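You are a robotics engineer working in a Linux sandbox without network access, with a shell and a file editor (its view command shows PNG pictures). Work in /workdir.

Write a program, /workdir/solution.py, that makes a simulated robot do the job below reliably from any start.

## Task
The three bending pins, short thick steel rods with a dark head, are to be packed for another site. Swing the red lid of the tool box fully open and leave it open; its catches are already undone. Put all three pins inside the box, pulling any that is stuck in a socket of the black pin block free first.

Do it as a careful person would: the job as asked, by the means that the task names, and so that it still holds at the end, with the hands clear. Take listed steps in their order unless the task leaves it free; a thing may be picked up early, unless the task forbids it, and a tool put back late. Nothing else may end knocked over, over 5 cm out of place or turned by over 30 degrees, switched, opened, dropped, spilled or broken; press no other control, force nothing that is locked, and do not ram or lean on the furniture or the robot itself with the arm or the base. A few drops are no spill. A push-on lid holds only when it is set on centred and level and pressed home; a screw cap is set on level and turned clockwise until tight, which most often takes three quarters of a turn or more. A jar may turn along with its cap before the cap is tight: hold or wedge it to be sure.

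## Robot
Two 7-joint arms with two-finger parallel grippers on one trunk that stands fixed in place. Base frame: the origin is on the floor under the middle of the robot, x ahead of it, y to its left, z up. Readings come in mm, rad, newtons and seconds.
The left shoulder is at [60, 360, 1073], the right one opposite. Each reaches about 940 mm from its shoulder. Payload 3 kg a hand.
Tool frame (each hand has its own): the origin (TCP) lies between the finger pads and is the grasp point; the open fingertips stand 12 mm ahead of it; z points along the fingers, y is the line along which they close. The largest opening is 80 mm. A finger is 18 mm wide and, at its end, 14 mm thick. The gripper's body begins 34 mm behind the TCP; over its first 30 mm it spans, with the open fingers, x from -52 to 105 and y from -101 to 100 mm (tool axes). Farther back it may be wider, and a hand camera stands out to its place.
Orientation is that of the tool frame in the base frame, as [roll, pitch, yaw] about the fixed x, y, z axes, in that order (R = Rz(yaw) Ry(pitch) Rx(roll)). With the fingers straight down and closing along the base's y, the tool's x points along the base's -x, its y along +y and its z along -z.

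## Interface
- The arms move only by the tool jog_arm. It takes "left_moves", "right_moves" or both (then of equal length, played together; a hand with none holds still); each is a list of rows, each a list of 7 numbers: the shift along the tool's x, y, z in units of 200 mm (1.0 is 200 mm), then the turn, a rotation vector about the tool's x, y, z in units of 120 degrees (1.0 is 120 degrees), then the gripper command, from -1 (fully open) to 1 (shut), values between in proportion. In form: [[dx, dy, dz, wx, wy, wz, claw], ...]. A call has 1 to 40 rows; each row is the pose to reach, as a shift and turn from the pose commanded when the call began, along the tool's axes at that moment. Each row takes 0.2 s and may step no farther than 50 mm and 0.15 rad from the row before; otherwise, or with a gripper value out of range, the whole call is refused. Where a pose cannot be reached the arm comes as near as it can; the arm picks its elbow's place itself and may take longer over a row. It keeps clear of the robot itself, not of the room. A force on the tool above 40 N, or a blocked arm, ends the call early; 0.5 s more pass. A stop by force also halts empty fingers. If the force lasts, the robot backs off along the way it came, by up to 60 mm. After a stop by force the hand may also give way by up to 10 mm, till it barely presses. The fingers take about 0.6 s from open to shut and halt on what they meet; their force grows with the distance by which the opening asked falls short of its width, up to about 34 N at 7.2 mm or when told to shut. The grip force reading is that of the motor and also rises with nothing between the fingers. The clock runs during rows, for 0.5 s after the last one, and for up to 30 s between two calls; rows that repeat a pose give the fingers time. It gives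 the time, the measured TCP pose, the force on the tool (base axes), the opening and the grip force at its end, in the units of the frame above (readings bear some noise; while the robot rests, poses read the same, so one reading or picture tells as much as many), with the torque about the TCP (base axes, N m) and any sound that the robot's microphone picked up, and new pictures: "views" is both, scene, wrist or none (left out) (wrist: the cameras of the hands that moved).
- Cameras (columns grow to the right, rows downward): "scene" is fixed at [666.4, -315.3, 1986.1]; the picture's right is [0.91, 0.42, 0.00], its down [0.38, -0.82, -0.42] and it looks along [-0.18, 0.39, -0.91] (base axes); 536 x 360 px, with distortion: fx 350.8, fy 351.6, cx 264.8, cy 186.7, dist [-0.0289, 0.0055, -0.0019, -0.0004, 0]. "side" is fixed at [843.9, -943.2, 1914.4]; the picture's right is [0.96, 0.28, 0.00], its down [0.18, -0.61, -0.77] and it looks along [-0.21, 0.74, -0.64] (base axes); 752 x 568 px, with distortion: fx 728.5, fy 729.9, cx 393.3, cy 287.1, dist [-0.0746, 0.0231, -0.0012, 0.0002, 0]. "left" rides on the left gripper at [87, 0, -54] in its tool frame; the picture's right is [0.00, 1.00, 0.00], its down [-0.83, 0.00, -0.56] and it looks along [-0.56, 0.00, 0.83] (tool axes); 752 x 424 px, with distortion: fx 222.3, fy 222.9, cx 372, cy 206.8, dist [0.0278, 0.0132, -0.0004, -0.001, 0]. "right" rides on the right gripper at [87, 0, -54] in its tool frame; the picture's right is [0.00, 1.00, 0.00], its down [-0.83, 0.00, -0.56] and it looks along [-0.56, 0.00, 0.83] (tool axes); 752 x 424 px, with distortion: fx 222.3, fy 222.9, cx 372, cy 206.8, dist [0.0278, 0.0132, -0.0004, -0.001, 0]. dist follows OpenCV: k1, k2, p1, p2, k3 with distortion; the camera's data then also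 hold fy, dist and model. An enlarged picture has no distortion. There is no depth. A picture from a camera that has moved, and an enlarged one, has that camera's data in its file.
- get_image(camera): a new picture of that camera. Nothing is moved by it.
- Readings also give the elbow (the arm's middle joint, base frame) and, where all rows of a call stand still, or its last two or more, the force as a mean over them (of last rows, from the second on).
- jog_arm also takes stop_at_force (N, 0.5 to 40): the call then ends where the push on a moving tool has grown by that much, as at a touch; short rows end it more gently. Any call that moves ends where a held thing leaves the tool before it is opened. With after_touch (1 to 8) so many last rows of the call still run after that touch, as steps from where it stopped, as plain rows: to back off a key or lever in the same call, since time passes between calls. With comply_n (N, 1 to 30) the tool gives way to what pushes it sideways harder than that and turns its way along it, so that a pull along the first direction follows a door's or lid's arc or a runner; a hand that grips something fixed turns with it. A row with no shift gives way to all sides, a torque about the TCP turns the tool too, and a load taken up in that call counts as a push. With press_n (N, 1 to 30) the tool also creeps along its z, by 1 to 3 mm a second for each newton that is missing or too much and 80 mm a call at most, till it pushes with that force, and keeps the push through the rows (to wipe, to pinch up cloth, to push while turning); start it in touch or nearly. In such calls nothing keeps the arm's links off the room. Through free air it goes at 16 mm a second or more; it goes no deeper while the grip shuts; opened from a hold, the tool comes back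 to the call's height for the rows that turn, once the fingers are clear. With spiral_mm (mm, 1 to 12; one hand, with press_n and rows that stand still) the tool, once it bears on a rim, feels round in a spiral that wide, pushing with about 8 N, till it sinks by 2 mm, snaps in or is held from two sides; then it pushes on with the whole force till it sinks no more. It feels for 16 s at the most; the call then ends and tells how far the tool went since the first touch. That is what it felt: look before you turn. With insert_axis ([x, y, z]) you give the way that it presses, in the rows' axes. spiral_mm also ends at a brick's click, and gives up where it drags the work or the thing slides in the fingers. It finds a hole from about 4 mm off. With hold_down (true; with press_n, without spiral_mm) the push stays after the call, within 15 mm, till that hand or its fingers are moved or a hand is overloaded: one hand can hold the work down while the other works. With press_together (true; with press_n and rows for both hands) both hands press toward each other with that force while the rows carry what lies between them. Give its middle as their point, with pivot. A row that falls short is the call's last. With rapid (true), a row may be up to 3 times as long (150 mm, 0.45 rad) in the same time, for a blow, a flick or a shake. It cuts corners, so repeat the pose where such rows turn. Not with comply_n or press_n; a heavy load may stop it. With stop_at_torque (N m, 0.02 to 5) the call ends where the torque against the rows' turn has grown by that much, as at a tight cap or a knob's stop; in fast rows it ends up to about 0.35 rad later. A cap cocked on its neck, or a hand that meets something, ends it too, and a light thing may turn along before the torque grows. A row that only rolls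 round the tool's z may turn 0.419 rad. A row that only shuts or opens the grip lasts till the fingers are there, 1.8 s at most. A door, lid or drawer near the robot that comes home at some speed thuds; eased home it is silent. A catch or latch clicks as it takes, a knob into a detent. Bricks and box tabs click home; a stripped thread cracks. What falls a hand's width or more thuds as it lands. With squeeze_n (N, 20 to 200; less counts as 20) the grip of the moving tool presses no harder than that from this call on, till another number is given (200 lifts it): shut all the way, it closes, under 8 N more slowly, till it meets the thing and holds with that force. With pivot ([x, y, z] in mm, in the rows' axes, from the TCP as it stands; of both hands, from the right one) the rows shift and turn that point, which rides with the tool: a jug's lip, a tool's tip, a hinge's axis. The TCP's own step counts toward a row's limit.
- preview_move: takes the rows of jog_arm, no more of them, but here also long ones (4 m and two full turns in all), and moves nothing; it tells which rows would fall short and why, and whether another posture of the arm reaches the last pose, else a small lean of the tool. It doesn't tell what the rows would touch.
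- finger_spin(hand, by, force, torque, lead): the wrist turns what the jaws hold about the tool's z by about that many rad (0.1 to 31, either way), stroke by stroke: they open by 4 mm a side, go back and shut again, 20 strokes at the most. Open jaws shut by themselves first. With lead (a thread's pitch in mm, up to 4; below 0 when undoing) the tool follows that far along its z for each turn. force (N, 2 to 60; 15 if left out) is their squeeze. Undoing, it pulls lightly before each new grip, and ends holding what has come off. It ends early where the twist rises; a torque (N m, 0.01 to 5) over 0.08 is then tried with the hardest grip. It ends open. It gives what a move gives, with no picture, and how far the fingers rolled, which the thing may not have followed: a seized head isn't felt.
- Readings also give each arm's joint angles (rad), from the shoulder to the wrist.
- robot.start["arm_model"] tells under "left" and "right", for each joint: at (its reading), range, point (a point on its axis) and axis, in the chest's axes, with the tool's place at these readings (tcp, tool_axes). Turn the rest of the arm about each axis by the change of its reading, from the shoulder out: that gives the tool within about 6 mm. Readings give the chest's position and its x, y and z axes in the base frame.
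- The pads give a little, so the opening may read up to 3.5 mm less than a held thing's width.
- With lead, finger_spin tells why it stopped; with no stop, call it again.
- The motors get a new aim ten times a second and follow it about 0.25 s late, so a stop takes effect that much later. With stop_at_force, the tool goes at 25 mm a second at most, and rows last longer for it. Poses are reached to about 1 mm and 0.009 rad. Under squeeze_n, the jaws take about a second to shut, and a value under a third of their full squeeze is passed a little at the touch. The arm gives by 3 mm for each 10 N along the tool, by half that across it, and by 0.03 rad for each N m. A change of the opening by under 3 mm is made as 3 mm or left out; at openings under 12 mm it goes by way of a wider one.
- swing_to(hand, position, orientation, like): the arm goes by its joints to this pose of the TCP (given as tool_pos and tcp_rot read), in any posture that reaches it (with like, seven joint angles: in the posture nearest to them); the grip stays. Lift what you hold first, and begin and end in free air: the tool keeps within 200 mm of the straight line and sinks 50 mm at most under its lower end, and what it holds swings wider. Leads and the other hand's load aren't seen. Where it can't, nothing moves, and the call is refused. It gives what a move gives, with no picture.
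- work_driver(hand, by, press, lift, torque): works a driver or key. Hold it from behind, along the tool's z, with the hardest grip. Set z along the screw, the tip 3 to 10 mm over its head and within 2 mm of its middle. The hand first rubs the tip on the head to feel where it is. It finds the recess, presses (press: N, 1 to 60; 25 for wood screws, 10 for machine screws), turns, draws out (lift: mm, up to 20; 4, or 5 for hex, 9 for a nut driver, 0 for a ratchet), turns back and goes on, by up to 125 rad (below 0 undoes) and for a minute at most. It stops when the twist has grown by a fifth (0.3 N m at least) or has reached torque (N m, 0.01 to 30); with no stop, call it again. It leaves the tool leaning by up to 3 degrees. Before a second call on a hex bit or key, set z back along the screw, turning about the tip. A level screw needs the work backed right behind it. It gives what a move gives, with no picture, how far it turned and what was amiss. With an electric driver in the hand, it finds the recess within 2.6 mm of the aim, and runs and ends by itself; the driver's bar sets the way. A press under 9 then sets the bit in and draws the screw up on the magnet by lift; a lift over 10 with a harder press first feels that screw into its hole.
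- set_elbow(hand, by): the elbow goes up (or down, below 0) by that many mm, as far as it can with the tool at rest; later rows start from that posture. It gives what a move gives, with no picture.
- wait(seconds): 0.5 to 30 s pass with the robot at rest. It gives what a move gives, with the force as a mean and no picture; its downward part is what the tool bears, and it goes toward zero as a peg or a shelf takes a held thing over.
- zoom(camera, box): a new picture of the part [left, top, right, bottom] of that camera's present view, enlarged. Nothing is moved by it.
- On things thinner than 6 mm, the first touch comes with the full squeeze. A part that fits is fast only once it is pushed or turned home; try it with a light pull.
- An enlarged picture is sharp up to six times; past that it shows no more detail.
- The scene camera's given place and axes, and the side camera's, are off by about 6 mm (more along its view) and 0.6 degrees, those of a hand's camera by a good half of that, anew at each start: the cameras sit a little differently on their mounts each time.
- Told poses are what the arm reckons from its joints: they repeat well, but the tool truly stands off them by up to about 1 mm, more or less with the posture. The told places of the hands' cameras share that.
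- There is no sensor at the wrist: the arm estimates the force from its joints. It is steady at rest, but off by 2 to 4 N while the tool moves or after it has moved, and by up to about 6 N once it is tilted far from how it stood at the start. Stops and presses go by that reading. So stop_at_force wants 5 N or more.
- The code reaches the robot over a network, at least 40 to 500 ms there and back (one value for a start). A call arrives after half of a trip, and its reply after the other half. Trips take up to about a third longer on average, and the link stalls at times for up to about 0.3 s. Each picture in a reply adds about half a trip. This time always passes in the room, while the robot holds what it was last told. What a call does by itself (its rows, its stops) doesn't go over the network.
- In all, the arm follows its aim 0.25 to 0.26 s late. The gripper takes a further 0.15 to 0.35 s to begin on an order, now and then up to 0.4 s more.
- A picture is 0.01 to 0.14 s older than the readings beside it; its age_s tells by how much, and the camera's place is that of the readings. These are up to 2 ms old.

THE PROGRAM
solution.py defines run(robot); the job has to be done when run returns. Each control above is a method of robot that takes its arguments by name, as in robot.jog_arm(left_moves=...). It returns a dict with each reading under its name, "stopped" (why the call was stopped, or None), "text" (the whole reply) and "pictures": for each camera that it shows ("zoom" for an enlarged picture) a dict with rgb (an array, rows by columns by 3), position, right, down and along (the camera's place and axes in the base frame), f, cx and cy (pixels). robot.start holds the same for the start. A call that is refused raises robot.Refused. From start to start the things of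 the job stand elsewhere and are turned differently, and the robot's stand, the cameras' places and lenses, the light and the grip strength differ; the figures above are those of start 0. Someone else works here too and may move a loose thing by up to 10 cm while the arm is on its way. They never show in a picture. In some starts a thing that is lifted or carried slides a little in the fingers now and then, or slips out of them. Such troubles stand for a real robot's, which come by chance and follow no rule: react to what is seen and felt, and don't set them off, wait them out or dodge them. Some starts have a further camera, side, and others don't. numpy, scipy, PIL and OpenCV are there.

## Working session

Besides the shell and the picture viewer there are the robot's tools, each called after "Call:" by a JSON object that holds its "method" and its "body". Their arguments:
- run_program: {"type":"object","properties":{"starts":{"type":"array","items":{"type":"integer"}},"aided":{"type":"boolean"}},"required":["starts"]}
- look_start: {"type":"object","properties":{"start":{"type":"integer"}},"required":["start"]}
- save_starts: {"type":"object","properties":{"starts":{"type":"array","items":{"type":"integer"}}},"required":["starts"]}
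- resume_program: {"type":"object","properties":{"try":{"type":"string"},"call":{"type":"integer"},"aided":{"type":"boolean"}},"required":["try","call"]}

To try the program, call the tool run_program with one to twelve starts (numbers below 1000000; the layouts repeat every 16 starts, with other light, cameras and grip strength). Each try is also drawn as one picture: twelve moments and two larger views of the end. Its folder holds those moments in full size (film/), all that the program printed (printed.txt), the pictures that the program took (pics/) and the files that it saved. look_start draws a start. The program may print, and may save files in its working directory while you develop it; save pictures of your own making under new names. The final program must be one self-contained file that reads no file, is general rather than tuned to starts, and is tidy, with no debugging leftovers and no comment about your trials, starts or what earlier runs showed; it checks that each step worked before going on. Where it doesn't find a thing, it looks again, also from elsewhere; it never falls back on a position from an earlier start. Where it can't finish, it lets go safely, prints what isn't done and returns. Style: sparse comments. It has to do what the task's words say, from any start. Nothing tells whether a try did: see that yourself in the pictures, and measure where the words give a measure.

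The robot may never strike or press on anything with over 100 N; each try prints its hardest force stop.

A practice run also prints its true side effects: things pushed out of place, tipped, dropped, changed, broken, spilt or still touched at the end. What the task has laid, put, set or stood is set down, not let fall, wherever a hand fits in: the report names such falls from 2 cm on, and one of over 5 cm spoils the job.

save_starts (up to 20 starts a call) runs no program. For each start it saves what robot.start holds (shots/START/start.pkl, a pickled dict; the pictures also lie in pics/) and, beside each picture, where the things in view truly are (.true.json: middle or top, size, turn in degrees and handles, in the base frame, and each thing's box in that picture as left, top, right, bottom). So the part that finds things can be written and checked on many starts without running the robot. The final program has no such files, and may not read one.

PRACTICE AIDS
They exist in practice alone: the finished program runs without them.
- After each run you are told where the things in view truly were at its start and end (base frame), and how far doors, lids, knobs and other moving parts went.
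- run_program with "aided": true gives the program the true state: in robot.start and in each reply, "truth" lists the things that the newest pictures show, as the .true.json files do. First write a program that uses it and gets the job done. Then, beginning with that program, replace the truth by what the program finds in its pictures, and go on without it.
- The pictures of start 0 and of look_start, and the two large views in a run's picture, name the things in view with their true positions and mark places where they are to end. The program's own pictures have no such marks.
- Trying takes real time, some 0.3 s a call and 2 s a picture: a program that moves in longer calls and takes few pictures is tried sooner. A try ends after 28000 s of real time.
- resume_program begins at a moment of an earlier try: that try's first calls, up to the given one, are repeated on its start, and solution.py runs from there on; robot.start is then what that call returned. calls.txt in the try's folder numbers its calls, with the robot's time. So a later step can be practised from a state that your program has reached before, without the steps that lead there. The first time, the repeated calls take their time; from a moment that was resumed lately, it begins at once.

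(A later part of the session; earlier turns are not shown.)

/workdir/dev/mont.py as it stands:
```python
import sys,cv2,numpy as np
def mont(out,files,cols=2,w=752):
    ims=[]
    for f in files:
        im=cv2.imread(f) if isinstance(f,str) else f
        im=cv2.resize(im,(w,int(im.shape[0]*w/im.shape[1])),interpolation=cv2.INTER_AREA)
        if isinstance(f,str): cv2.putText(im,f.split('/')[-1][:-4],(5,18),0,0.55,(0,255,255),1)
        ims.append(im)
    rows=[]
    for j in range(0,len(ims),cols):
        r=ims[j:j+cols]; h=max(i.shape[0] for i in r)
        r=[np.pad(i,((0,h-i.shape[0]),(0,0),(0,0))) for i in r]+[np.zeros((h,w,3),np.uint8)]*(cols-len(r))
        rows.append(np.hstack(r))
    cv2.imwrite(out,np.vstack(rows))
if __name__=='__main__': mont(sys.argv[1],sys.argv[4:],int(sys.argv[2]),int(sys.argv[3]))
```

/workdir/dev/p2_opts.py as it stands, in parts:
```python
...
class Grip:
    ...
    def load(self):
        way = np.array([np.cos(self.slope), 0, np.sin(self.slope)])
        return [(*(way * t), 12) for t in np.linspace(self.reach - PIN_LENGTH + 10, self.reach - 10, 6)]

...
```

```bash
cd /workdir; ls runs/006_start19; cat > dev/showlog.py <<'EOF'
import pickle,sys,numpy as np,glob
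np.set_printoptions(precision=1,suppress=True,linewidth=200)
d=sys.argv[1]; L=pickle.load(open(glob.glob(f'/workdir/runs/{d}/**/log.pkl',recursive=True)[0],'rb'))
a=int(sys.argv[2]) if len(sys.argv)>2 else 0; b=int(sys.argv[3]) if len(sys.argv)>3 else 9999
for i,(name,st,kw,rep,cpu) in enumerate(L['log']):
    if not a<=i<=b: continue
    h=kw.get('hand') or kw.get('camera') or ('left' if 'left_moves' in kw else 'right')
    s=f"{i} {rep.get('clock','')} {name[:4]} {h[0]} {'/'.join(x for x in st.split('/') if x not in('do','jog','swing','g','view'))} cpu{cpu:.1f}"
    if 'refused' in rep: print(s,'REFUSED',rep['refused']); continue
    if h+'_tool_pos' in rep and name not in('get_image','zoom'):
        s+=f" p{np.round(rep[h+'_tool_pos']).astype(int)} F{np.round(rep[h+'_ft_force']).astype(int)} op{rep[h+'_opening']}"
        if name=='swing_to': s+=f" dq{np.abs(np.array(kw['like'])-rep[h+'_joint angles']).max():.2f}"
        else: s+=f" n{len(kw.get(h+'_moves',[]))}"
    if rep.get('stopped'): s+=' STOP '+str(rep['stopped'])
    s+=' '.join(x for x in rep.get('text','').split('\n') if 'heard' in x.lower())
    if name in('get_image','zoom') and 'truth' in rep: s+=' '+str([[int(v) for v in o['centre']] for o in rep['truth'] if o['name']=='bending pin'])
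    print(s)
for n in L['notes']:
    if a<=n[0]<=b: print(*n)
EOF
python3 dev/showlog.py 006_start19 0 215 | cut -c1-190
```

```text
calls.txt
film
film.png
log.pkl
pics
printed.txt
solution.py
0 0.0 star r  cpu0.0 p[ 388 -133 1426] F[0 0 0] op80.1 n0
1 1.5 swin r find_box/look_at_box/look/park/travel cpu0.2 p[ 374 -325 1415] F[0 1 0] op80.1 dq0.01
2 2.8 swin r find_box/look_at_box/look/park/travel cpu0.0 p[ 280 -471 1380] F[1 2 0] op80.1 dq0.01
3 5.3 swin l find_box/look_at_box/look/travel cpu0.1 p[ 446  168 1393] F[ 0 -1  0] op80.1 dq0.00
4 7.6 swin l find_box/look_at_box/look/travel cpu0.0 p[ 566  232 1280] F[ 0 -1  0] op80.1 dq0.13
5  get_ l find_box/look_at_box/look cpu0.0 [[748, -180, 965], [748, -80, 965], [570, -267, 910]]
6 9.4 swin l find_pins/look_over_bench/look/park/travel cpu0.1 p[ 445  405 1351] F[ 1 -1 -1] op80.1 dq0.02
7 10.9 swin l find_pins/look_over_bench/look/park/travel cpu0.0 p[ 279  470 1380] F[0 0 0] op80.1 dq0.04
8 12.8 swin r find_pins/look_over_bench/look/travel cpu0.1 p[ 539 -330 1241] F[ 0 -1  0] op80.1 dq0.01
9  get_ r find_pins/look_over_bench/look cpu0.0 [[748, -180, 965], [748, -80, 965], [570, -267, 910]]
10 15.0 swin r find_pins/look_over_bench/look/travel cpu0.1 p[ 591 -306 1246] F[-2  0 -1] op80.1 dq0.07
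11 16.9 swin r find_pins/look_over_bench/look/travel cpu0.0 p[ 640 -281 1242] F[-1 -1  0] op80.1 dq0.08
12  get_ r find_pins/look_over_bench/look cpu0.0 [[748, -180, 965], [748, -80, 965], [570, -267, 910]]
13 19.4 swin r find_pins/look_over_bench/look/travel cpu0.2 p[ 591 -163 1242] F[0 0 0] op80.1 dq0.02
14 21.6 swin r find_pins/look_over_bench/look/travel cpu0.0 p[ 519  -60 1242] F[ 1 -1  1] op80.1 dq0.02
15  get_ r find_pins/look_over_bench/look cpu0.0 [[748, -180, 965], [748, -80, 965], [570, -267, 910]]
16 25.0 swin r open_lid/park/travel cpu1.0 p[ 460 -312 1340] F[ 0 -1  1] op80.1 dq0.01
17 26.5 swin r open_lid/park/travel cpu0.0 p[ 280 -469 1380] F[ 1 -1  0] op80.1 dq0.01
18 28.2 jog_ l open_lid/set_fingers cpu0.0 p[ 280  470 1380] F[0 0 0] op80.1 n5
19 31.5 swin l open_lid/travel cpu0.9 p[ 463  437 1272] F[-1 -1 -1] op80.1 dq0.01
20 33.9 swin l open_lid/travel cpu0.0 p[ 586  353 1112] F[ 0 -2 -1] op80.1 dq0.06
21  get_ l open_lid cpu0.0 [[748, -180, 965], [748, -80, 965], [570, -267, 910]]
22 36.1 jog_ l open_lid cpu0.0 p[ 583  339 1086] F[0 0 0] op80.1 n5
23  get_ l open_lid cpu0.0 [[748, -180, 965], [748, -80, 965], [570, -267, 910]]
24 39.4 jog_ l open_lid cpu0.0 p[ 578  309 1034] F[ 0 -1  0] op80.1 n7
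25 41.8 jog_ l open_lid/set_fingers cpu0.0 p[ 578  309 1034] F[ 0 -1  0] op69.9 n5
26 45.7 jog_ l open_lid cpu0.0 p[ 575  292 1114] F[ 0  1 -4] op69.9 n7
27 49.6 jog_ l open_lid cpu0.0 p[ 568  249 1182] F[ 2  0 -3] op69.9 n7
28 53.5 jog_ l open_lid cpu0.0 p[ 558  184 1229] F[ 1 -1 -2] op69.9 n7
29 57.4 jog_ l open_lid cpu0.0 p[ 546  107 1250] F[ 2 -2 -4] op69.9 n7
30 61.3 jog_ l open_lid cpu0.0 p[ 533   28 1242] F[ 2  0 -2] op69.9 n7
31 63.1 jog_ l open_lid/set_fingers cpu0.0 p[ 533   28 1242] F[0 0 2] op79.8 n5
32 65.3 jog_ l open_lid cpu0.0 p[ 536   47 1276] F[-1 -1 -1] op80.1 n2
33 68.0 swin l take_stock/look_at_box/look/travel cpu0.3 p[ 549  101 1280] F[ 1 -1 -1] op80.1 dq0.03
34 70.2 swin l take_stock/look_at_box/look/travel cpu0.0 p[ 558  160 1288] F[0 0 0] op80.1 dq0.05
35 72.5 swin l take_stock/look_at_box/look/travel cpu0.0 p[ 565  224 1301] F[ 0 -1  0] op80.1 dq0.08
36  get_ l take_stock/look_at_box/look cpu0.0 [[748, -180, 965], [748, -80, 965], [570, -267, 910]]
37 79.2 jog_ l move_pin/pick/set_fingers cpu3.3 p[ 565  223 1301] F[ 0 -1  0] op42.1 n5
38 81.5 swin l move_pin/pick/travel cpu0.9 p[ 589  213 1342] F[-1 -1 -1] op42.1 dq0.13
39 83.0 swin l move_pin/pick/travel cpu0.0 p[ 596  189 1374] F[0 0 0] op42.1 dq0.04
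40 84.6 swin l move_pin/pick/travel cpu0.0 p[ 587   18 1286] F[ 0 -1  1] op42.1 dq0.06
41 86.2 swin l move_pin/pick/travel cpu0.0 p[ 512 -134 1216] F[ 0 -1 -1] op42.1 dq0.07
42 87.6 swin l move_pin/pick/travel cpu0.0 p[ 550 -202 1137] F[0 0 0] op42.1 dq0.01
43 89.0 swin l move_pin/pick/travel cpu0.0 p[ 569 -260 1027] F[-1  0  0] op42.1 dq0.07
44  get_ l move_pin/pick cpu0.0 [[748, -180, 965], [748, -80, 965], [570, -267, 910]]
45 92.5 jog_ l move_pin/pick cpu0.0 p[ 570 -259  962] F[0 0 1] op42.1 n7
46  get_ l move_pin/pick cpu0.0 [[748, -180, 965], [748, -80, 965], [600, -192, 911]]
47 94.3 jog_ l move_pin/pick/set_fingers cpu0.0 p[ 570 -259  962] F[0 0 0] op42.1 n5
48 97.5 jog_ l move_pin/pick cpu0.0 p[ 570 -259 1027] F[ 0 -1  0] op42.1 n3
49 99.2 swin l take_stock/look_at_box/look/travel cpu0.6 p[ 509 -269 1146] F[ 0 -1  0] op42.1 dq0.04
50 100.8 swin l take_stock/look_at_box/look/travel cpu0.0 p[ 627  -48 1252] F[-1 -2 -1] op42.1 dq0.10
51 102.2 swin l take_stock/look_at_box/look/travel cpu0.0 p[ 631  180 1357] F[ 0 -1 -1] op42.1 dq0.02
52 103.7 swin l take_stock/look_at_box/look/travel cpu0.0 p[ 608  211 1338] F[1 0 0] op42.1 dq0.01
53 105.1 swin l take_stock/look_at_box/look/travel cpu0.0 p[ 565  223 1302] F[0 0 0] op42.1 dq0.05
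54  get_ l take_stock/look_at_box/look cpu0.0 [[748, -180, 965], [748, -80, 965], [600, -192, 911]]
55 106.8 swin l find_pins/look_over_bench/look/park/travel cpu0.1 p[ 494  363 1344] F[0 0 0] op42.1 dq0.00
56 108.2 swin l find_pins/look_over_bench/look/park/travel cpu0.0 p[ 388  447 1372] F[ 0 -1 -1] op42.1 dq0.02
57 109.6 swin l find_pins/look_over_bench/look/park/travel cpu0.0 p[ 280  470 1379] F[0 0 0] op42.1 dq0.01
58 112.2 swin r find_pins/look_over_bench/look/travel cpu0.1 p[ 539 -330 1242] F[0 1 0] op80.1 dq0.01
59  get_ r find_pins/look_over_bench/look cpu0.0 [[748, -180, 965], [748, -80, 965], [600, -192, 911]]
60 114.4 swin r find_pins/look_over_bench/look/travel cpu0.2 p[ 591 -308 1248] F[-1  0  0] op80.1 dq0.01
61 116.2 swin r find_pins/look_over_bench/look/travel cpu0.0 p[ 640 -281 1242] F[ 0 -1  0] op80.1 dq0.03
62  get_ r find_pins/look_over_bench/look cpu0.0 [[748, -180, 965], [748, -80, 965], [600, -192, 911]]
63 118.8 swin r find_pins/look_over_bench/look/travel cpu0.2 p[ 579 -159 1273] F[ 0  0 -1] op80.1 dq0.10
64 121.0 swin r find_pins/look_over_bench/look/travel cpu0.0 p[ 494  -60 1301] F[2 0 0] op80.1 dq0.23
65  get_ r find_pins/look_over_bench/look cpu0.0 [[748, -180, 965], [748, -80, 965], [600, -192, 911]]
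66 126.4 swin r move_pin/pick/park/travel cpu3.0 p[ 443 -309 1366] F[-1  0  0] op80.1 dq0.01
67 127.8 swin r move_pin/pick/park/travel cpu0.0 p[ 280 -470 1380] F[1 1 1] op80.1 dq0.01
68 129.4 jog_ l move_pin/pick/set_fingers cpu0.0 p[ 280  470 1380] F[ 0 -1  0] op42.1 n5
69 132.2 swin l move_pin/pick/travel cpu1.1 p[ 341  462 1393] F[-2  0  1] op42.1 dq0.01
70 133.8 swin l move_pin/pick/travel cpu0.0 p[ 421  416 1386] F[0 0 0] op42.1 dq0.02
71 135.5 swin l move_pin/pick/travel cpu0.0 p[ 489  320 1371] F[ 0 -1  0] op42.1 dq0.05
72 137.1 swin l move_pin/pick/travel cpu0.0 p[ 513  186 1362] F[0 0 0] op42.1 dq0.07
73 138.7 swin l move_pin/pick/travel cpu0.0 p[ 536   30 1312] F[1 0 1] op42.1 dq0.09
74 140.4 swin l move_pin/pick/travel cpu0.0 p[ 545 -120 1228] F[ 0  1 -1] op42.1 dq0.07
75 141.7 swin l move_pin/pick/travel cpu0.0 p[ 600 -195 1029] F[ 0  1 -1] op42.1 dq0.08
76  get_ l move_pin/pick cpu0.0 [[748, -180, 965], [748, -80, 965], [600, -192, 911]]
77 145.2 jog_ l move_pin/pick cpu0.0 p[ 600 -195  963] F[ 1  0 -1] op42.1 n7
78  get_ l move_pin/pick cpu0.0 [[748, -180, 965], [748, -80, 965], [600, -192, 911]]
79 148.0 jog_ l move_pin/pick cpu0.0 p[ 600 -195  920] F[-1  1  3] op41.9 n6
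80 150.0 jog_ l move_pin/pick/set_fingers cpu0.0 p[ 600 -194  918] F[0 0 0] op18.2 n5
81 152.7 jog_ l move_pin/pick/lift cpu0.0 p[ 600 -194  968] F[ 0 -1 -4] op18.2 n10
82 156.0 swin l move_pin/lay/travel cpu2.0 p[ 516 -272 1052] F[ 0 -1 -4] op18.2 dq0.06
83 157.3 swin l move_pin/lay/travel cpu0.0 p[ 442 -293 1180] F[ 0  0 -4] op18.2 dq0.03
84  swin l move_pin/lay/travel cpu0.0 REFUSED it found no way there; nothing moved
85 160.1 swin l take_stock/look_at_box/look/travel cpu0.3 p[ 606  -17 1266] F[ 0  0 -3] op18.2 dq0.05
86 162.5 swin l take_stock/look_at_box/look/travel cpu0.0 p[ 567  228 1303] F[ 0  0 -3] op18.2 dq0.09
87 164.1 swin l take_stock/look_at_box/look/travel cpu0.0 p[ 564  223 1301] F[ 1  0 -4] op18.2 dq0.09
88  get_ l take_stock/look_at_box/look cpu0.0 [[748, -180, 965], [748, -80, 965], [565, 225, 1293]]
89 165.9 swin l find_pins/look_over_bench/look/park/travel cpu0.1 p[ 439  370 1367] F[ 0  0 -3] op18.2 dq0.04
90 167.5 swin l find_pins/look_over_bench/look/park/travel cpu0.0 p[ 280  470 1380] F[ 1 -1 -3] op18.2 dq0.01
91 170.1 swin r find_pins/look_over_bench/look/travel cpu0.1 p[ 538 -331 1243] F[-1  0  0] op80.1 dq0.01
92  get_ r find_pins/look_over_bench/look cpu0.0 [[748, -180, 965], [748, -80, 965], [280, 472, 1373]]
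93 173.0 swin r find_pins/look_over_bench/look/travel cpu0.2 p[ 590 -307 1246] F[-1  0  0] op80.1 dq0.07
94 174.8 swin r find_pins/look_over_bench/look/travel cpu0.0 p[ 640 -282 1242] F[-1 -1  0] op80.1 dq0.09
95  get_ r find_pins/look_over_bench/look cpu0.0 [[748, -180, 965], [748, -80, 965], [280, 472, 1372]]
96 177.4 swin r find_pins/look_over_bench/look/travel cpu0.2 p[ 580 -161 1272] F[1 1 0] op80.1 dq0.03
97 179.6 swin r find_pins/look_over_bench/look/travel cpu0.0 p[ 494  -60 1301] F[0 0 0] op80.1 dq0.02
98  get_ r find_pins/look_over_bench/look cpu0.0 [[748, -180, 965], [748, -80, 965], [280, 472, 1372]]
99 185.8 swin r move_pin/pick/park/travel cpu3.8 p[ 446 -316 1363] F[0 0 1] op80.1 dq0.00
100 187.2 swin r move_pin/pick/park/travel cpu0.0 p[ 280 -469 1380] F[ 1  1 -1] op80.1 dq0.00
101 189.2 jog_ l move_pin/pick/set_fingers cpu0.0 p[ 280  470 1380] F[ 0  0 -2] op42.4 n5heard: thud, thud
102 196.9 swin l move_pin/pick/travel cpu6.2 p[ 270  441 1473] F[ 1 -1 -1] op42.4 dq0.01
103 198.3 swin l move_pin/pick/travel cpu0.0 p[ 246  404 1541] F[ 1 -1  0] op42.4 dq0.01
104 199.7 swin l move_pin/pick/travel cpu0.0 p[ 210  371 1583] F[ 0  0 -1] op42.4 dq0.03
105 201.2 swin l move_pin/pick/travel cpu0.0 p[ 275  366 1570] F[0 0 0] op42.4 dq0.03
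106 202.7 swin l move_pin/pick/travel cpu0.0 p[ 280  416 1542] F[ 0 -1  0] op42.4 dq0.01
107 204.1 swin l move_pin/pick/travel cpu0.0 p[ 280  470 1486] F[ 0 -1  0] op42.4 dq0.01
108  get_ l move_pin/pick cpu0.0 [[748, -180, 965], [748, -80, 965], [-449, 611, 11]]
109 205.9 jog_ l move_pin/pick/set_fingers cpu0.0 p[ 280  469 1486] F[-1  0  0] op42.4 n5
110 206.7 jog_ l move_pin/pick cpu0.0 p[ 280  469 1486] F[-1  0  0] op42.4 n1
111 209.4 swin l take_stock/look_at_box/look/travel cpu0.3 p[ 565  224 1301] F[-1  0 -2] op42.4 dq0.06
112  get_ l take_stock/look_at_box/look cpu0.0 [[748, -180, 965], [748, -80, 965], [-449, 611, 11]]
113 242.4 swin l find_pins/look_over_bench/look/travel cpu52.8 p[ 523  210 1275] F[ 0  0 -2] op42.4 dq0.01
114 244.5 swin l find_pins/look_over_bench/look/travel cpu0.0 p[ 479  200 1242] F[0 0 0] op42.4 dq0.03
115  get_ l find_pins/look_over_bench/look cpu0.0 [[748, -180, 965], [748, -80, 965], [-449, 611, 11]]
116 263.5 swin l find_pins/look_over_bench/look/travel cpu17.4 p[ 497  327 1242] F[ 0  0 -1] op42.4 dq0.00
117 264.9 swin l find_pins/look_over_bench/look/travel cpu0.0 p[ 479  450 1242] F[ 0  0 -1] op42.4 dq0.01
118  get_ l find_pins/look_over_bench/look cpu0.0 [[748, -180, 965], [748, -80, 965], [-449, 611, 11]]
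119 270.4 jog_ l move_pin/pick/set_fingers cpu3.6 p[ 479  450 1242] F[ 0  0 -1] op42.4 n5
120 272.5 swin l move_pin/pick/travel cpu0.3 p[ 403  472 1379] F[ 1  0 -1] op42.4 dq0.00
121 274.3 swin l move_pin/pick/travel cpu0.0 p[ 280  474 1486] F[ 0  0 -2] op42.4 dq0.01
122  get_ l move_pin/pick cpu0.0 [[748, -180, 965], [748, -80, 965], [-449, 611, 11]]
123 276.1 jog_ l move_pin/pick/set_fingers cpu0.0 p[ 280  474 1486] F[ 0 -1 -1] op42.4 n5
124 277.0 jog_ l move_pin/pick cpu0.0 p[ 280  474 1486] F[ 0  0 -1] op42.4 n1
125 279.8 swin l take_stock/look_at_box/look/travel cpu0.3 p[ 459  388 1412] F[0 0 0] op42.4 dq0.06
126 282.4 swin l take_stock/look_at_box/look/travel cpu0.0 p[ 565  223 1301] F[ 0 -1 -1] op42.4 dq0.05
127  get_ l take_stock/look_at_box/look cpu0.0 [[748, -180, 965], [748, -80, 965], [-449, 611, 11]]
128 314.6 swin l find_pins/look_over_bench/look/travel cpu52.2 p[ 522  208 1277] F[ 0 -1  0] op42.4 dq0.02
129 316.6 swin l find_pins/look_over_bench/look/travel cpu0.0 p[ 479  200 1242] F[ 1  0 -1] op42.4 dq0.01
130  get_ l find_pins/look_over_bench/look cpu0.0 [[748, -180, 965], [748, -80, 965], [-449, 611, 11]]
131 336.5 swin l find_pins/look_over_bench/look/travel cpu17.8 p[ 479  450 1242] F[ 0 -1  0] op42.4 dq0.01
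132  get_ l find_pins/look_over_bench/look cpu0.0 [[748, -180, 965], [748, -80, 965], [-449, 611, 11]]
133 342.1 jog_ l move_pin/pick/set_fingers cpu3.8 p[ 479  450 1242] F[0 0 0] op42.4 n5
134 344.2 swin l move_pin/pick/travel cpu0.3 p[ 401  483 1378] F[ 0  1 -1] op42.4 dq0.03
135 345.9 swin l move_pin/pick/travel cpu0.0 p[ 280  475 1486] F[ 2 -2  0] op42.4 dq0.01
136  get_ l move_pin/pick cpu0.0 [[748, -180, 965], [748, -80, 965], [-449, 611, 11]]
137 347.8 jog_ l move_pin/pick/set_fingers cpu0.0 p[ 280  475 1486] F[ 1 -1 -1] op42.4 n5
138 348.6 jog_ l move_pin/pick cpu0.0 p[ 280  475 1486] F[ 1 -1 -1] op42.4 n1
139 351.4 swin l take_stock/look_at_box/look/travel cpu0.3 p[ 458  407 1411] F[0 0 0] op42.4 dq0.03
140 353.9 swin l take_stock/look_at_box/look/travel cpu0.0 p[ 565  223 1302] F[0 0 0] op42.4 dq0.03
141  get_ l take_stock/look_at_box/look cpu0.0 [[748, -180, 965], [748, -80, 965], [-449, 611, 11]]
142 370.5 swin l find_pins/look_over_bench/look/park/travel cpu14.7 p[ 513  290 1442] F[ 0  0 -2] op42.4 dq0.01
143 372.2 swin l find_pins/look_over_bench/look/park/travel cpu0.0 p[ 402  349 1537] F[1 0 0] op42.4 dq0.00
144 373.7 swin l find_pins/look_over_bench/look/park/travel cpu0.0 p[ 332  335 1538] F[0 0 0] op42.4 dq0.03
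145 375.1 swin l find_pins/look_over_bench/look/park/travel cpu0.0 p[ 271  362 1505] F[-1  1  0] op42.4 dq0.00
146 376.4 swin l find_pins/look_over_bench/look/park/travel cpu0.0 p[ 278  420 1451] F[ 1  0 -1] op42.4 dq0.01
147 377.7 swin l find_pins/look_over_bench/look/park/travel cpu0.0 p[ 280  469 1380] F[0 0 0] op42.4 dq0.01
148 380.2 swin r find_pins/look_over_bench/look/travel cpu0.1 p[ 539 -330 1243] F[0 0 0] op80.1 dq0.05
149  get_ r find_pins/look_over_bench/look cpu0.0 [[748, -180, 965], [748, -80, 965], [-449, 611, 11]]
150 383.2 swin r find_pins/look_over_bench/look/travel cpu0.2 p[ 590 -310 1247] F[0 0 1] op80.1 dq0.03
151 385.0 swin r find_pins/look_over_bench/look/travel cpu0.0 p[ 640 -281 1242] F[-1 -1 -1] op80.1 dq0.11
152  get_ r find_pins/look_over_bench/look cpu0.0 [[748, -180, 965], [748, -80, 965], [-449, 611, 11]]
153 387.6 swin r find_pins/look_over_bench/look/travel cpu0.2 p[ 579 -157 1273] F[ 1 -1  0] op80.1 dq0.18
154 389.8 swin r find_pins/look_over_bench/look/travel cpu0.0 p[ 493  -60 1301] F[ 1 -1  0] op80.1 dq0.05
155  get_ r find_pins/look_over_bench/look cpu0.0 [[748, -180, 965], [748, -80, 965], [-449, 611, 11]]
156 394.4 jog_ r move_pin/pick/set_fingers cpu2.4 p[ 493  -60 1301] F[ 1 -1  0] op42.1 n5
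157 396.0 swin r move_pin/pick/travel cpu0.6 p[ 552  -56 1290] F[-1 -1  0] op42.1 dq0.03
158 397.4 swin r move_pin/pick/travel cpu0.0 p[ 651 -119 1211] F[-1  2  0] op42.1 dq0.08
159 398.7 swin r move_pin/pick/travel cpu0.0 p[ 716 -214 1138] F[0 1 0] op42.1 dq0.02
160 399.8 swin r move_pin/pick/travel cpu0.0 p[ 715 -189 1067] F[ 0 -1  0] op42.1 dq0.02
161  get_ r move_pin/pick cpu0.0 [[748, -180, 965], [748, -80, 965], [-449, 611, 11]]
162 402.2 jog_ r move_pin/pick cpu0.0 p[ 732 -184 1031] F[0 0 1] op42.1 n4
163  get_ r move_pin/pick cpu0.0 [[748, -180, 965], [748, -80, 965], [-449, 611, 11]]
164 404.9 jog_ r move_pin/pick cpu0.0 p[ 748 -180  994] F[0 0 2] op42.1 n6
165 407.1 jog_ r move_pin/pick/set_fingers cpu0.0 p[ 748 -180  994] F[0 0 1] op18.7 n5
166 409.9 jog_ r move_pin/pick/lift cpu0.0 p[ 748 -180 1049] F[ 1  0 -3] op18.7 n11
167 412.0 swin r move_pin/lay/travel cpu1.2 p[ 748 -176 1054] F[-1  1 -4] op18.7 dq0.00
168 413.4 swin r move_pin/lay/travel cpu0.0 p[ 647 -189 1047] F[ 0  0 -3] op18.7 dq0.02
169 414.8 swin r move_pin/lay/travel cpu0.0 p[ 530 -203 1059] F[ 2  0 -3] op18.7 dq0.05
170 415.7 swin r move_pin/lay/travel cpu0.0 p[ 533 -200 1056] F[ 0 -2 -2] op18.7 dq0.05
171  get_ r move_pin/lay cpu0.0 [[514, -200, 1034], [748, -80, 965], [-449, 611, 11]]
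172 422.2 jog_ r move_pin/lay cpu0.0 p[ 547 -200  916] F[2 0 2] op18.2 n21
173 424.3 jog_ r move_pin/lay/set_fingers cpu0.0 p[ 548 -200  915] F[ 0 -2  1] op30.4 n5
174 430.6 jog_ r move_pin/lay cpu0.0 p[ 547 -200 1057] F[ 0  0 -1] op30.4 n5
175  get_ r move_pin/lay cpu0.0 [[519, -199, 911], [748, -80, 965], [-449, 611, 11]]
176 435.1 swin r move_pin/pick/park/travel cpu2.1 p[ 481 -375 1244] F[-1 -1  1] op30.4 dq0.01
177 436.6 swin r move_pin/pick/park/travel cpu0.0 p[ 281 -469 1380] F[1 0 1] op30.4 dq0.01
178 438.2 jog_ l move_pin/pick/set_fingers cpu0.0 p[ 280  470 1380] F[ 0 -1  0] op42.4 n5
179 440.3 swin l move_pin/pick/travel cpu0.4 p[ 214  430 1504] F[ 0 -1  0] op42.4 dq0.00
180 442.1 swin l move_pin/pick/travel cpu0.0 p[ 439  269 1429] F[ 1 -2  0] op42.4 dq0.05
181 444.0 swin l move_pin/pick/travel cpu0.0 p[ 526   27 1294] F[-1 -1 -1] op42.4 dq0.06
182 445.8 swin l move_pin/pick/travel cpu0.0 p[ 470 -208 1147] F[1 0 0] op42.4 dq0.05
183 446.9 swin l move_pin/pick/travel cpu0.0 p[ 521 -200 1025] F[0 0 0] op42.4 dq0.08
184  get_ l move_pin/pick cpu0.0 [[519, -199, 911], [748, -80, 965], [-449, 611, 11]]
185 450.3 jog_ l move_pin/pick cpu0.0 p[ 522 -199  960] F[-1 -1 -1] op42.4 n7
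186  get_ l move_pin/pick cpu0.0 [[519, -199, 911], [748, -80, 965], [-449, 611, 11]]
187 453.4 jog_ l move_pin/pick cpu0.0 p[ 522 -199  915] F[0 0 1] op42.4 n6
188 455.6 jog_ l move_pin/pick/set_fingers cpu0.0 p[ 522 -199  915] F[0 0 1] op18.2 n5
189 458.2 jog_ l move_pin/pick/lift cpu0.0 p[ 521 -199  965] F[-1 -1 -3] op18.2 n10
190 464.8 swin l move_pin/lay/travel cpu5.0 p[ 471 -174 1104] F[ 1 -1 -4] op18.2 dq0.02
191 466.4 swin l move_pin/lay/travel cpu0.0 p[ 410 -108 1264] F[ 0 -2 -4] op18.2 dq0.03
192 468.6 swin l move_pin/lay/travel cpu0.0 p[ 473  101 1280] F[ 0  0 -3] op18.2 dq0.03
193 470.2 swin l move_pin/lay/travel cpu0.0 p[ 439  282 1272] F[ 0  0 -3] op18.2 dq0.01
194 472.4 swin l move_pin/lay/travel cpu0.0 p[ 487  231 1087] F[ 0  0 -3] op18.2 dq0.01
195  get_ l move_pin/lay cpu0.0 [[486, 228, 1083], [748, -80, 965], [-449, 611, 11]]
196 480.0 jog_ l move_pin/lay cpu0.0 p[486 230 919] F[0 0 1] op18.2 n25
197 482.0 jog_ l move_pin/lay/set_fingers cpu0.0 p[486 230 919] F[0 0 0] op30.2 n5
198 489.4 jog_ l move_pin/lay cpu0.0 p[ 486  230 1088] F[ 0  0 -2] op30.2 n6
199  get_ l move_pin/lay cpu0.0 [[486, 227, 914], [748, -80, 965], [-449, 611, 11]]
200 493.6 swin l move_pin/pick/park/travel cpu1.8 p[ 440  390 1248] F[ 0 -1  0] op30.2 dq0.02
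201 495.2 swin l move_pin/pick/park/travel cpu0.0 p[ 280  470 1380] F[-1  1 -1] op30.2 dq0.01
202 498.0 jog_ r move_pin/pick/set_fingers cpu0.0 p[ 280 -470 1380] F[ 0 -1  1] op42.4 n5
203 499.8 swin r move_pin/pick/travel cpu0.3 p[ 500 -399 1319] F[-1  0  1] op42.4 dq0.02
204 501.5 swin r move_pin/pick/travel cpu0.0 p[ 661 -269 1195] F[-1 -1  2] op42.4 dq0.15
205 503.0 swin r move_pin/pick/travel cpu0.0 p[ 740 -113 1067] F[-1 -1  2] op42.4 dq0.02
206  get_ r move_pin/pick cpu0.0 [[486, 227, 914], [748, -80, 965], [-449, 611, 11]]
207 505.4 jog_ r move_pin/pick cpu0.0 p[ 743  -96 1030] F[ 1 -1  2] op42.4 n4
208  get_ r move_pin/pick cpu0.0 [[486, 227, 914], [748, -80, 965], [-449, 611, 11]]
209 508.1 jog_ r move_pin/pick cpu0.0 p[748 -80 994] F[0 0 2] op42.4 n5
210 510.1 jog_ r move_pin/pick/set_fingers cpu0.0 p[748 -80 994] F[0 0 2] op18.5 n5
211 513.0 jog_ r move_pin/pick/lift cpu0.0 p[ 748  -80 1049] F[ 1 -1 -3] op18.5 n11
212 515.4 swin r move_pin/lay/travel cpu1.1 p[ 625 -130 1048] F[ 1  0 -2] op18.5 dq0.04
213 516.9 swin r move_pin/lay/travel cpu0.0 p[ 498 -219 1056] F[ 1  1 -3] op18.5 dq0.12
214  get_ r move_pin/lay cpu0.0 [[486, 227, 914], [485, -233, 1035], [-449, 611, 11]]
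215 523.5 jog_ r move_pin/lay cpu0.0 p[ 509 -209  916] F[1 0 2] op18.2 n21
```

View /workdir/runs/006_start19/film.png

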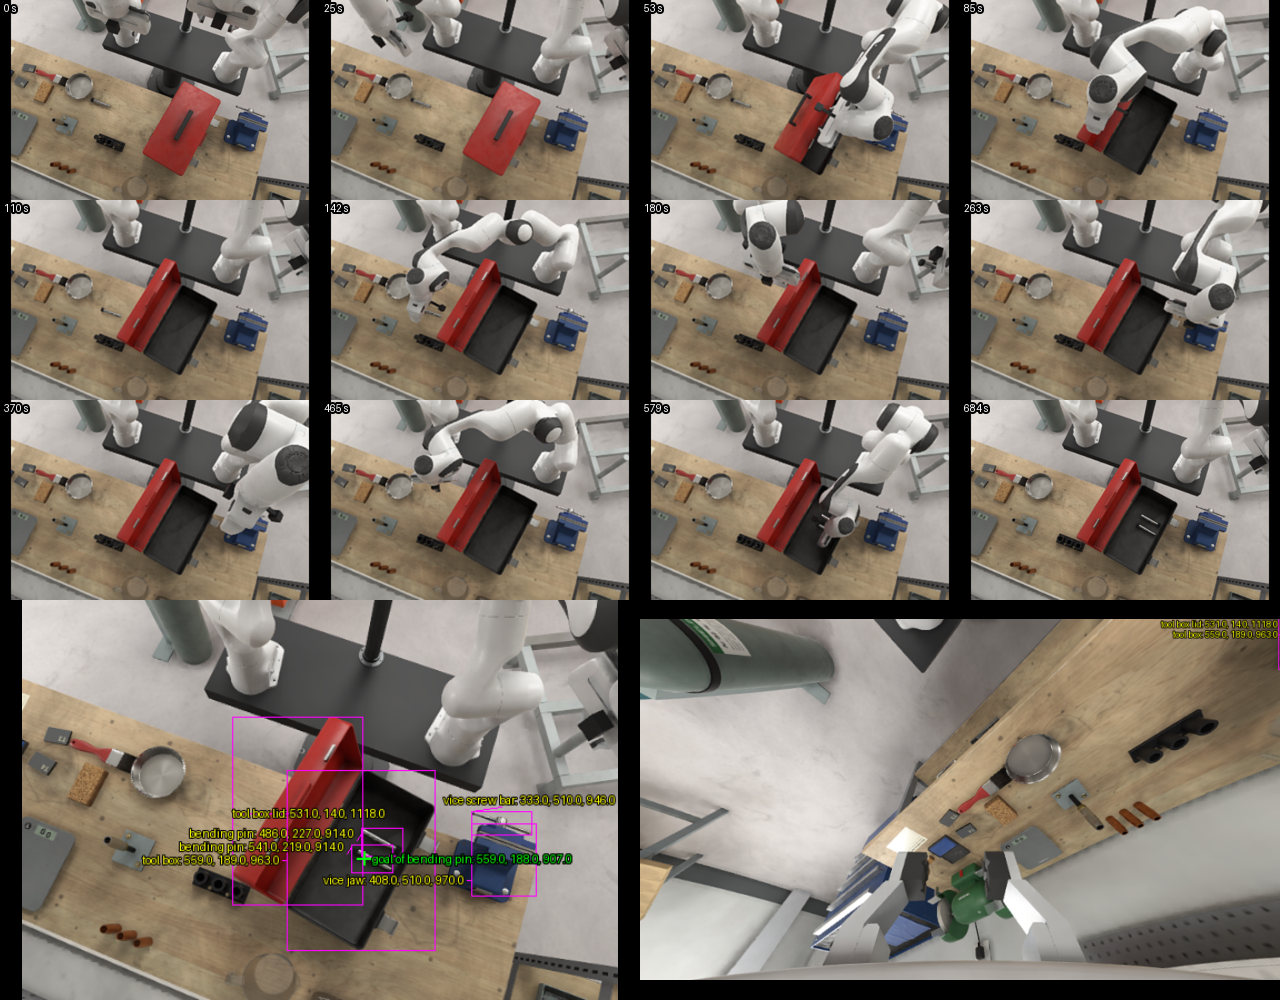

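```bash
cd /workdir; python3 dev/showlog.py 006_start16 | cut -c1-170 | grep -v "^[0-9]*  get_" | sed -n 25,110p; python3 - <<'EOF'
import pickle,numpy as np
np.set_printoptions(precision=2,suppress=True,linewidth=200)
L=pickle.load(open('/workdir/runs/006_start19/log.pkl','rb'))['log']
for i in (82,83,84): print(L[i][2], L[i][3].get('left_joint angles'))
print(L[83][3]['text'])
print(L[0][3]['arm_model']['left']['range'])
EOF
```

```text
30 71.9 jog_ r open_lid cpu0.0 p[ 642  239 1257] F[-1  2  0] op80.1 n2
31 74.7 swin r take_stock/look_at_box/look/park/travel cpu0.2 p[ 652  -40 1354] F[-1  1  0] op80.1 dq0.09
32 77.4 swin r take_stock/look_at_box/look/park/travel cpu0.0 p[ 523 -312 1394] F[-1  0  0] op80.1 dq0.05
33 79.2 swin r take_stock/look_at_box/look/park/travel cpu0.0 p[ 280 -470 1380] F[ 0 -2  0] op80.1 dq0.03
34 81.9 swin l take_stock/look_at_box/look/travel cpu0.2 p[ 429  409 1396] F[1 0 0] op80.1 dq0.01
35 83.6 swin l take_stock/look_at_box/look/travel cpu0.0 p[ 558  276 1370] F[1 0 0] op80.1 dq0.06
36 85.4 swin l take_stock/look_at_box/look/travel cpu0.0 p[ 619   81 1302] F[1 0 0] op80.1 dq0.03
38 90.7 swin l move_pin/pick/park/travel cpu3.0 p[ 543  254 1380] F[ 1  1 -1] op80.1 dq0.07
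39 92.5 swin l move_pin/pick/park/travel cpu0.0 p[ 419  387 1405] F[2 1 0] op80.1 dq0.02
40 94.2 swin l move_pin/pick/park/travel cpu0.0 p[ 279  470 1380] F[ 2  0 -1] op80.1 dq0.00
41 98.2 jog_ r move_pin/pick/set_fingers cpu0.0 p[ 280 -470 1380] F[ 0 -1  1] op42.0 n5
42 100.2 swin r move_pin/pick/travel cpu0.3 p[ 516 -395 1241] F[-3 -1 -2] op42.0 dq0.04
43 102.1 swin r move_pin/pick/travel cpu0.0 p[ 620 -214 1024] F[-4 -3  0] op42.0 dq0.09
45 106.2 jog_ r move_pin/pick cpu0.0 p[ 620 -214  959] F[-4  1  1] op42.0 n7
47 109.7 jog_ r move_pin/pick cpu0.0 p[ 620 -214  914] F[-1  0  2] op42.0 n6
48 112.1 jog_ r move_pin/pick/set_fingers cpu0.0 p[ 620 -214  914] F[-2  0  2] op18.2 n5
49 115.0 jog_ r move_pin/pick/lift cpu0.0 p[ 620 -214  964] F[-1  0 -3] op18.2 n10
50 116.9 swin r move_pin/lay/travel cpu0.6 p[ 588 -204  975] F[-2  0 -1] op18.2 dq0.00
51 118.9 swin r move_pin/lay/travel cpu0.0 p[ 610  -66 1049] F[-1  1  1] op0.0 dq0.03 STOP stopped (right hand): the held thing left the tool; the commanded pose is now t
52 121.0 swin r take_stock/look_at_box/look/park/travel cpu0.2 p[ 531 -338 1264] F[-1 -1  0] op0.0 dq0.01
53 123.7 swin r take_stock/look_at_box/look/park/travel cpu0.0 p[ 280 -470 1380] F[ 0 -1 -1] op0.0 dq0.03
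54 125.5 swin l take_stock/look_at_box/look/travel cpu0.1 p[ 413  373 1413] F[-1  0 -1] op80.1 dq0.01
55 127.3 swin l take_stock/look_at_box/look/travel cpu0.0 p[ 537  236 1385] F[0 0 0] op80.1 dq0.01
56 129.1 swin l take_stock/look_at_box/look/travel cpu0.0 p[ 620   82 1301] F[ 1  2 -1] op80.1 dq0.01
58 132.7 swin l find_pins/look_over_bench/look/park/travel cpu0.1 p[ 500  360 1390] F[0 1 0] op80.1 dq0.01
59 134.8 swin l find_pins/look_over_bench/look/park/travel cpu0.0 p[ 280  469 1380] F[ 2  0 -1] op80.1 dq0.00
60 138.3 swin r find_pins/look_over_bench/look/travel cpu0.1 p[ 539 -330 1242] F[-1 -1  0] op0.0 dq0.01
62 141.1 swin r find_pins/look_over_bench/look/travel cpu0.2 p[ 591 -307 1247] F[-2  0 -1] op0.0 dq0.01
63 143.2 swin r find_pins/look_over_bench/look/travel cpu0.0 p[ 640 -281 1242] F[-2  0  0] op0.0 dq0.02
65 146.4 swin r find_pins/look_over_bench/look/travel cpu0.2 p[ 591 -163 1243] F[-1 -1 -1] op0.0 dq0.02
66 148.9 swin r find_pins/look_over_bench/look/travel cpu0.0 p[ 519  -60 1242] F[-1 -2 -1] op0.0 dq0.02
68 154.5 jog_ r move_pin/pick/set_fingers cpu2.5 p[ 519  -60 1242] F[-1 -2 -1] op42.3 n5
69 156.8 swin r move_pin/pick/travel cpu0.4 p[ 659  -84 1157] F[-3 -1  0] op42.3 dq0.02
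70 158.4 swin r move_pin/pick/travel cpu0.0 p[ 765 -139 1068] F[-2  0 -1] op42.3 dq0.01
72 161.5 jog_ r move_pin/pick cpu0.0 p[ 781 -134 1031] F[-1  0  1] op42.3 n4
74 164.9 jog_ r move_pin/pick cpu0.0 p[ 798 -130  995] F[-2  0  0] op42.3 n6
75 167.2 jog_ r move_pin/pick/set_fingers cpu0.0 p[ 798 -130  994] F[-2  0  0] op18.8 n5
76 170.3 jog_ r move_pin/pick/lift cpu0.0 p[ 798 -131 1050] F[-3  0 -4] op18.8 n11
77 172.3 swin r move_pin/lay/travel cpu0.5 p[ 752 -106 1073] F[-4  0 -2] op18.8 dq0.01
78 174.0 swin r move_pin/lay/travel cpu0.0 p[ 718  -53 1124] F[-4  1 -3] op18.8 dq0.06
79 176.6 swin r move_pin/lay/travel cpu0.0 p[ 559   95 1134] F[ 0  1 -2] op18.8 dq0.02
81 186.8 jog_ r move_pin/lay cpu0.0 p[565  82 920] F[-1 -2  4] op18.2 n30
82 189.1 jog_ r move_pin/lay/set_fingers cpu0.0 p[565  82 919] F[-1 -1  2] op30.2 n5
83 198.8 jog_ r move_pin/lay cpu0.0 p[ 565   82 1134] F[-4 -1  0] op30.2 n8
85 202.9 jog_ r move_pin/pick/set_fingers cpu1.4 p[ 565   82 1134] F[-4 -1  0] op42.3 n5
86 205.6 swin r move_pin/pick/travel cpu0.2 p[ 605   36 1095] F[-2  0  1] op42.3 dq0.03
87 208.2 swin r move_pin/pick/travel cpu0.0 p[ 630  -11 1060] F[-1  0  0] op42.3 dq0.05
88 211.0 swin r move_pin/pick/travel cpu0.0 p[ 644  -56 1029] F[-2  0 -1] op42.3 dq0.08
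90 215.1 jog_ r move_pin/pick cpu0.0 p[643 -55 964] F[0 0 1] op42.3 n7
92 218.5 jog_ r move_pin/pick cpu0.0 p[643 -56 919] F[-2  0  2] op42.3 n6
93 220.8 jog_ r move_pin/pick/set_fingers cpu0.0 p[643 -56 918] F[-4  0  0] op18.2 n5
94 223.7 jog_ r move_pin/pick/lift cpu0.0 p[643 -56 968] F[-4  0 -4] op18.2 n10
95 226.4 swin r move_pin/lay/travel cpu0.4 p[ 591  -82 1045] F[-2 -1 -5] op18.2 dq0.02
96 229.0 swin r move_pin/lay/travel cpu0.0 p[ 608   21 1086] F[-1 -1 -4] op18.2 dq0.06
97 230.9 swin r move_pin/lay/travel cpu0.0 p[ 582  119 1118] F[ 0  1 -3] op18.2 dq0.04
98 232.3 swin r move_pin/lay/travel cpu0.0 p[ 612  138 1087] F[-1  0 -3] op18.2 dq0.04
100 240.5 jog_ r move_pin/lay cpu0.0 p[612 138 923] F[-2 -1  6] op18.2 n25
101 243.0 jog_ r move_pin/lay/set_fingers cpu0.0 p[611 138 923] F[-1  0  0] op30.2 n5
102 250.7 jog_ r move_pin/lay cpu0.0 p[ 611  137 1087] F[-1 -1  0] op30.2 n6
104 254.3 jog_ r move_pin/pick/set_fingers cpu0.9 p[ 611  137 1087] F[-1 -1  0] op42.3 n5
105 256.5 swin r move_pin/pick/travel cpu0.3 p[ 696   73 1076] F[-1  1  2] op42.3 dq0.02
106 259.0 swin r move_pin/pick/travel cpu0.0 p[ 758  -52 1079] F[-2  0  1] op42.3 dq0.01
108 263.0 jog_ r move_pin/pick cpu0.0 p[ 778  -41 1047] F[-2  0 -1] op42.3 n4
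110 266.3 jog_ r move_pin/pick cpu0.0 p[ 798  -30 1014] F[-2 -1  2] op42.3 n5
111 268.7 jog_ r move_pin/pick/set_fingers cpu0.0 p[ 798  -30 1014] F[-2 -1  2] op25.8 n5
112 271.8 jog_ r move_pin/pick/lift cpu0.0 p[ 798  -30 1069] F[-1  1 -4] op25.8 n11
113 273.5 swin r move_pin/lay/travel cpu0.4 p[ 814  -47 1146] F[-1  0 -4] op25.8 dq0.01
114 274.8 swin r move_pin/lay/travel cpu0.0 p[ 821  -74 1187] F[-3  1 -3] op25.8 dq0.01
115 277.4 swin r move_pin/lay/travel cpu0.0 p[ 778  -22 1144] F[-2  0 -3] op25.8 dq0.05
116 280.1 swin r move_pin/lay/travel cpu0.0 p[ 659  101 1149] F[-2 -1 -3] op25.8 dq0.11
118 291.2 jog_ r move_pin/lay cpu0.0 p[659  83 920] F[-1 -1  0] op24.4 n31
119 293.5 jog_ r move_pin/lay/set_fingers cpu0.0 p[659  83 920] F[-1  0  1] op30.5 n5
120 303.6 jog_ r move_pin/lay cpu0.0 p[ 659   83 1149] F[-1  0 -2] op30.2 n8
122 306.2 swin r take_stock/look_at_box/look/park/travel cpu0.1 p[ 647 -111 1293] F[-1  1  0] op30.2 dq0.01
123 308.8 swin r take_stock/look_at_box/look/park/travel cpu0.0 p[ 556 -270 1367] F[-1  2  0] op30.2 dq0.01
124 310.6 swin r take_stock/look_at_box/look/park/travel cpu0.0 p[ 423 -387 1394] F[-2 -1  1] op30.2 dq0.04
125 312.4 swin r take_stock/look_at_box/look/park/travel cpu0.0 p[ 280 -469 1380] F[-2 -1  1] op30.2 dq0.09
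126 314.9 swin l take_stock/look_at_box/look/travel cpu0.1 p[ 428  421 1398] F[ 0 -1 -1] op80.1 dq0.01
127 316.7 swin l take_stock/look_at_box/look/travel cpu0.0 p[ 560  288 1371] F[ 1  0 -1] op80.1 dq0.05
128 318.4 swin l take_stock/look_at_box/look/travel cpu0.0 p[ 620   81 1301] F[1 1 0] op80.1 dq0.02
130 321.9 swin l park/travel cpu0.0 p[ 499  354 1390] F[1 0 1] op80.1 dq0.03
131 324.0 swin l park/travel cpu0.0 p[ 280  470 1380] F[2 1 0] op80.1 dq0.01
{'hand': 'left', 'position': [515.8555109210527, -272.51274962599695, 1051.402494682623], 'like': [1.412442829803103, 0.9802260738946699, -0.9210450823976827, 0.91136, 0.6205347821576377, 1.4164605274368571, -0.8591847562237328], 'orientation': [3.000192748619416, -0.01448515521771121, 1.5418734692865042]} [1.393, 0.953, -0.857, 0.92, 0.562, 1.4, -0.841]
{'hand': 'left', 'position': [442.03979290763306, -293.1804869688916, 1179.0478292248144], 'like': [1.3518856596062063, 0.8814521477893398, -0.7460901647953653, 0.60472, 0.4120695643152754, 1.6639210548737142, -0.6433695124474657], 'orientation': [2.955867146708369, -0.0008458140587512819, 1.5736441172042768]} [1.346, 0.871, -0.717, 0.614, 0.387, 1.656, -0.644]
{'hand': 'left', 'position': [583.6219660254746, -10.701853742058091, 1302.6593251072168], 'like': [0.8682746912884879, 0.40809899136089645, -0.4114378219639194, 0.9388562939877618, 0.20330575150033653, 1.7987642704480287, 0.5367640675766574], 'orientation': [-3.0972465308628854, 0.0009497692361741805, 3.1403647584202234]} None
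clock: 157.3
left_tool_pos: [442.4, -292.7, 1179.6]
left_tcp_rot: [2.957, 0.0, 1.569]
left_ft_force: [-0.1, -0.1, -4.0]
left_wrist_torque: [0.01, 0.25, 0.05]
left_opening: 18.2
left_grasp_force: 35.8
left_joint angles: [1.346, 0.871, -0.717, 0.614, 0.387, 1.656, -0.644]
left_elbow: [175.8, 98.0, 1229.1]
right_tool_pos: [280.8, -469.3, 1379.7]
right_tcp_rot: [-3.14, 0.0, 2.351]
right_ft_force: [-0.2, 1.7, 0.5]
right_wrist_torque: [-0.11, -0.07, 0.02]
right_opening: 80.1
right_grasp_force: 0.1
right_joint angles: [-0.194, -0.778, -0.115, 1.925, -0.089, 1.991, 0.478]
right_elbow: [-102.0, -338.0, 1355.0]
chest position: [0.0, -0.1, 1073.0]
chest axes: [[1.0, 0.0, 0.0], [0.0, 1.0, 0.0], [0.0, 0.0, 1.0]]
[[-2.86234, 2.86234], [-1.72788, 1.72788], [-2.86234, 2.86234], [0.10472, 3.03687], [-2.86234, 2.86234], [-0.57596, 3.12414], [-3.64774, 2.07694]]
```

```bash
cd /workdir; ls runs/006_start16/pics/*.png | tr '\n' ' '; echo; ls runs/006_start22/pics/*.png | xargs -n1 basename | tr '\n' ' '; cd runs/006_start16/pics; python3 /workdir/dev/mont.py /workdir/view/a.png 2 752 $(ls *.png | grep -v ^000 | head -8)
```

```text
runs/006_start16/pics/000_left.png runs/006_start16/pics/000_right.png runs/006_start16/pics/000_scene.png runs/006_start16/pics/000_side.png runs/006_start16/pics/005_left.png runs/006_start16/pics/011_right.png runs/006_start16/pics/015_right.png runs/006_start16/pics/019_right.png runs/006_start16/pics/025_right.png runs/006_start16/pics/027_right.png runs/006_start16/pics/050_left.png runs/006_start16/pics/059_right.png runs/006_start16/pics/062_right.png runs/006_start16/pics/076_left.png runs/006_start16/pics/081_right.png runs/006_start16/pics/085_right.png runs/006_start16/pics/089_right.png runs/006_start16/pics/094_right.png runs/006_start16/pics/096_right.png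 runs/006_start16/pics/105_right.png runs/006_start16/pics/111_right.png runs/006_start16/pics/117_right.png runs/006_start16/pics/119_right.png runs/006_start16/pics/128_right.png runs/006_start16/pics/133_right.png runs/006_start16/pics/138_right.png runs/006_start16/pics/140_right.png runs/006_start16/pics/149_right.png runs/006_start16/pics/154_right.png runs/006_start16/pics/163_left.png 
000_left.png 000_right.png 000_scene.png 000_side.png 005_left.png 010_right.png 014_right.png 018_right.png 027_left.png 029_left.png 048_left.png 056_right.png 058_right.png 067_right.png 073_right.png 087_left.png 089_left.png 103_left.png 108_left.png 115_right.png 118_right.png 124_right.png 128_right.png 139_left.png 141_left.png 153_left.png 158_left.png 165_right.png 168_right.png 174_right.png 179_right.png 191_left.png 193_left.png 205_left.png 210_left.png 214_left.png 
```

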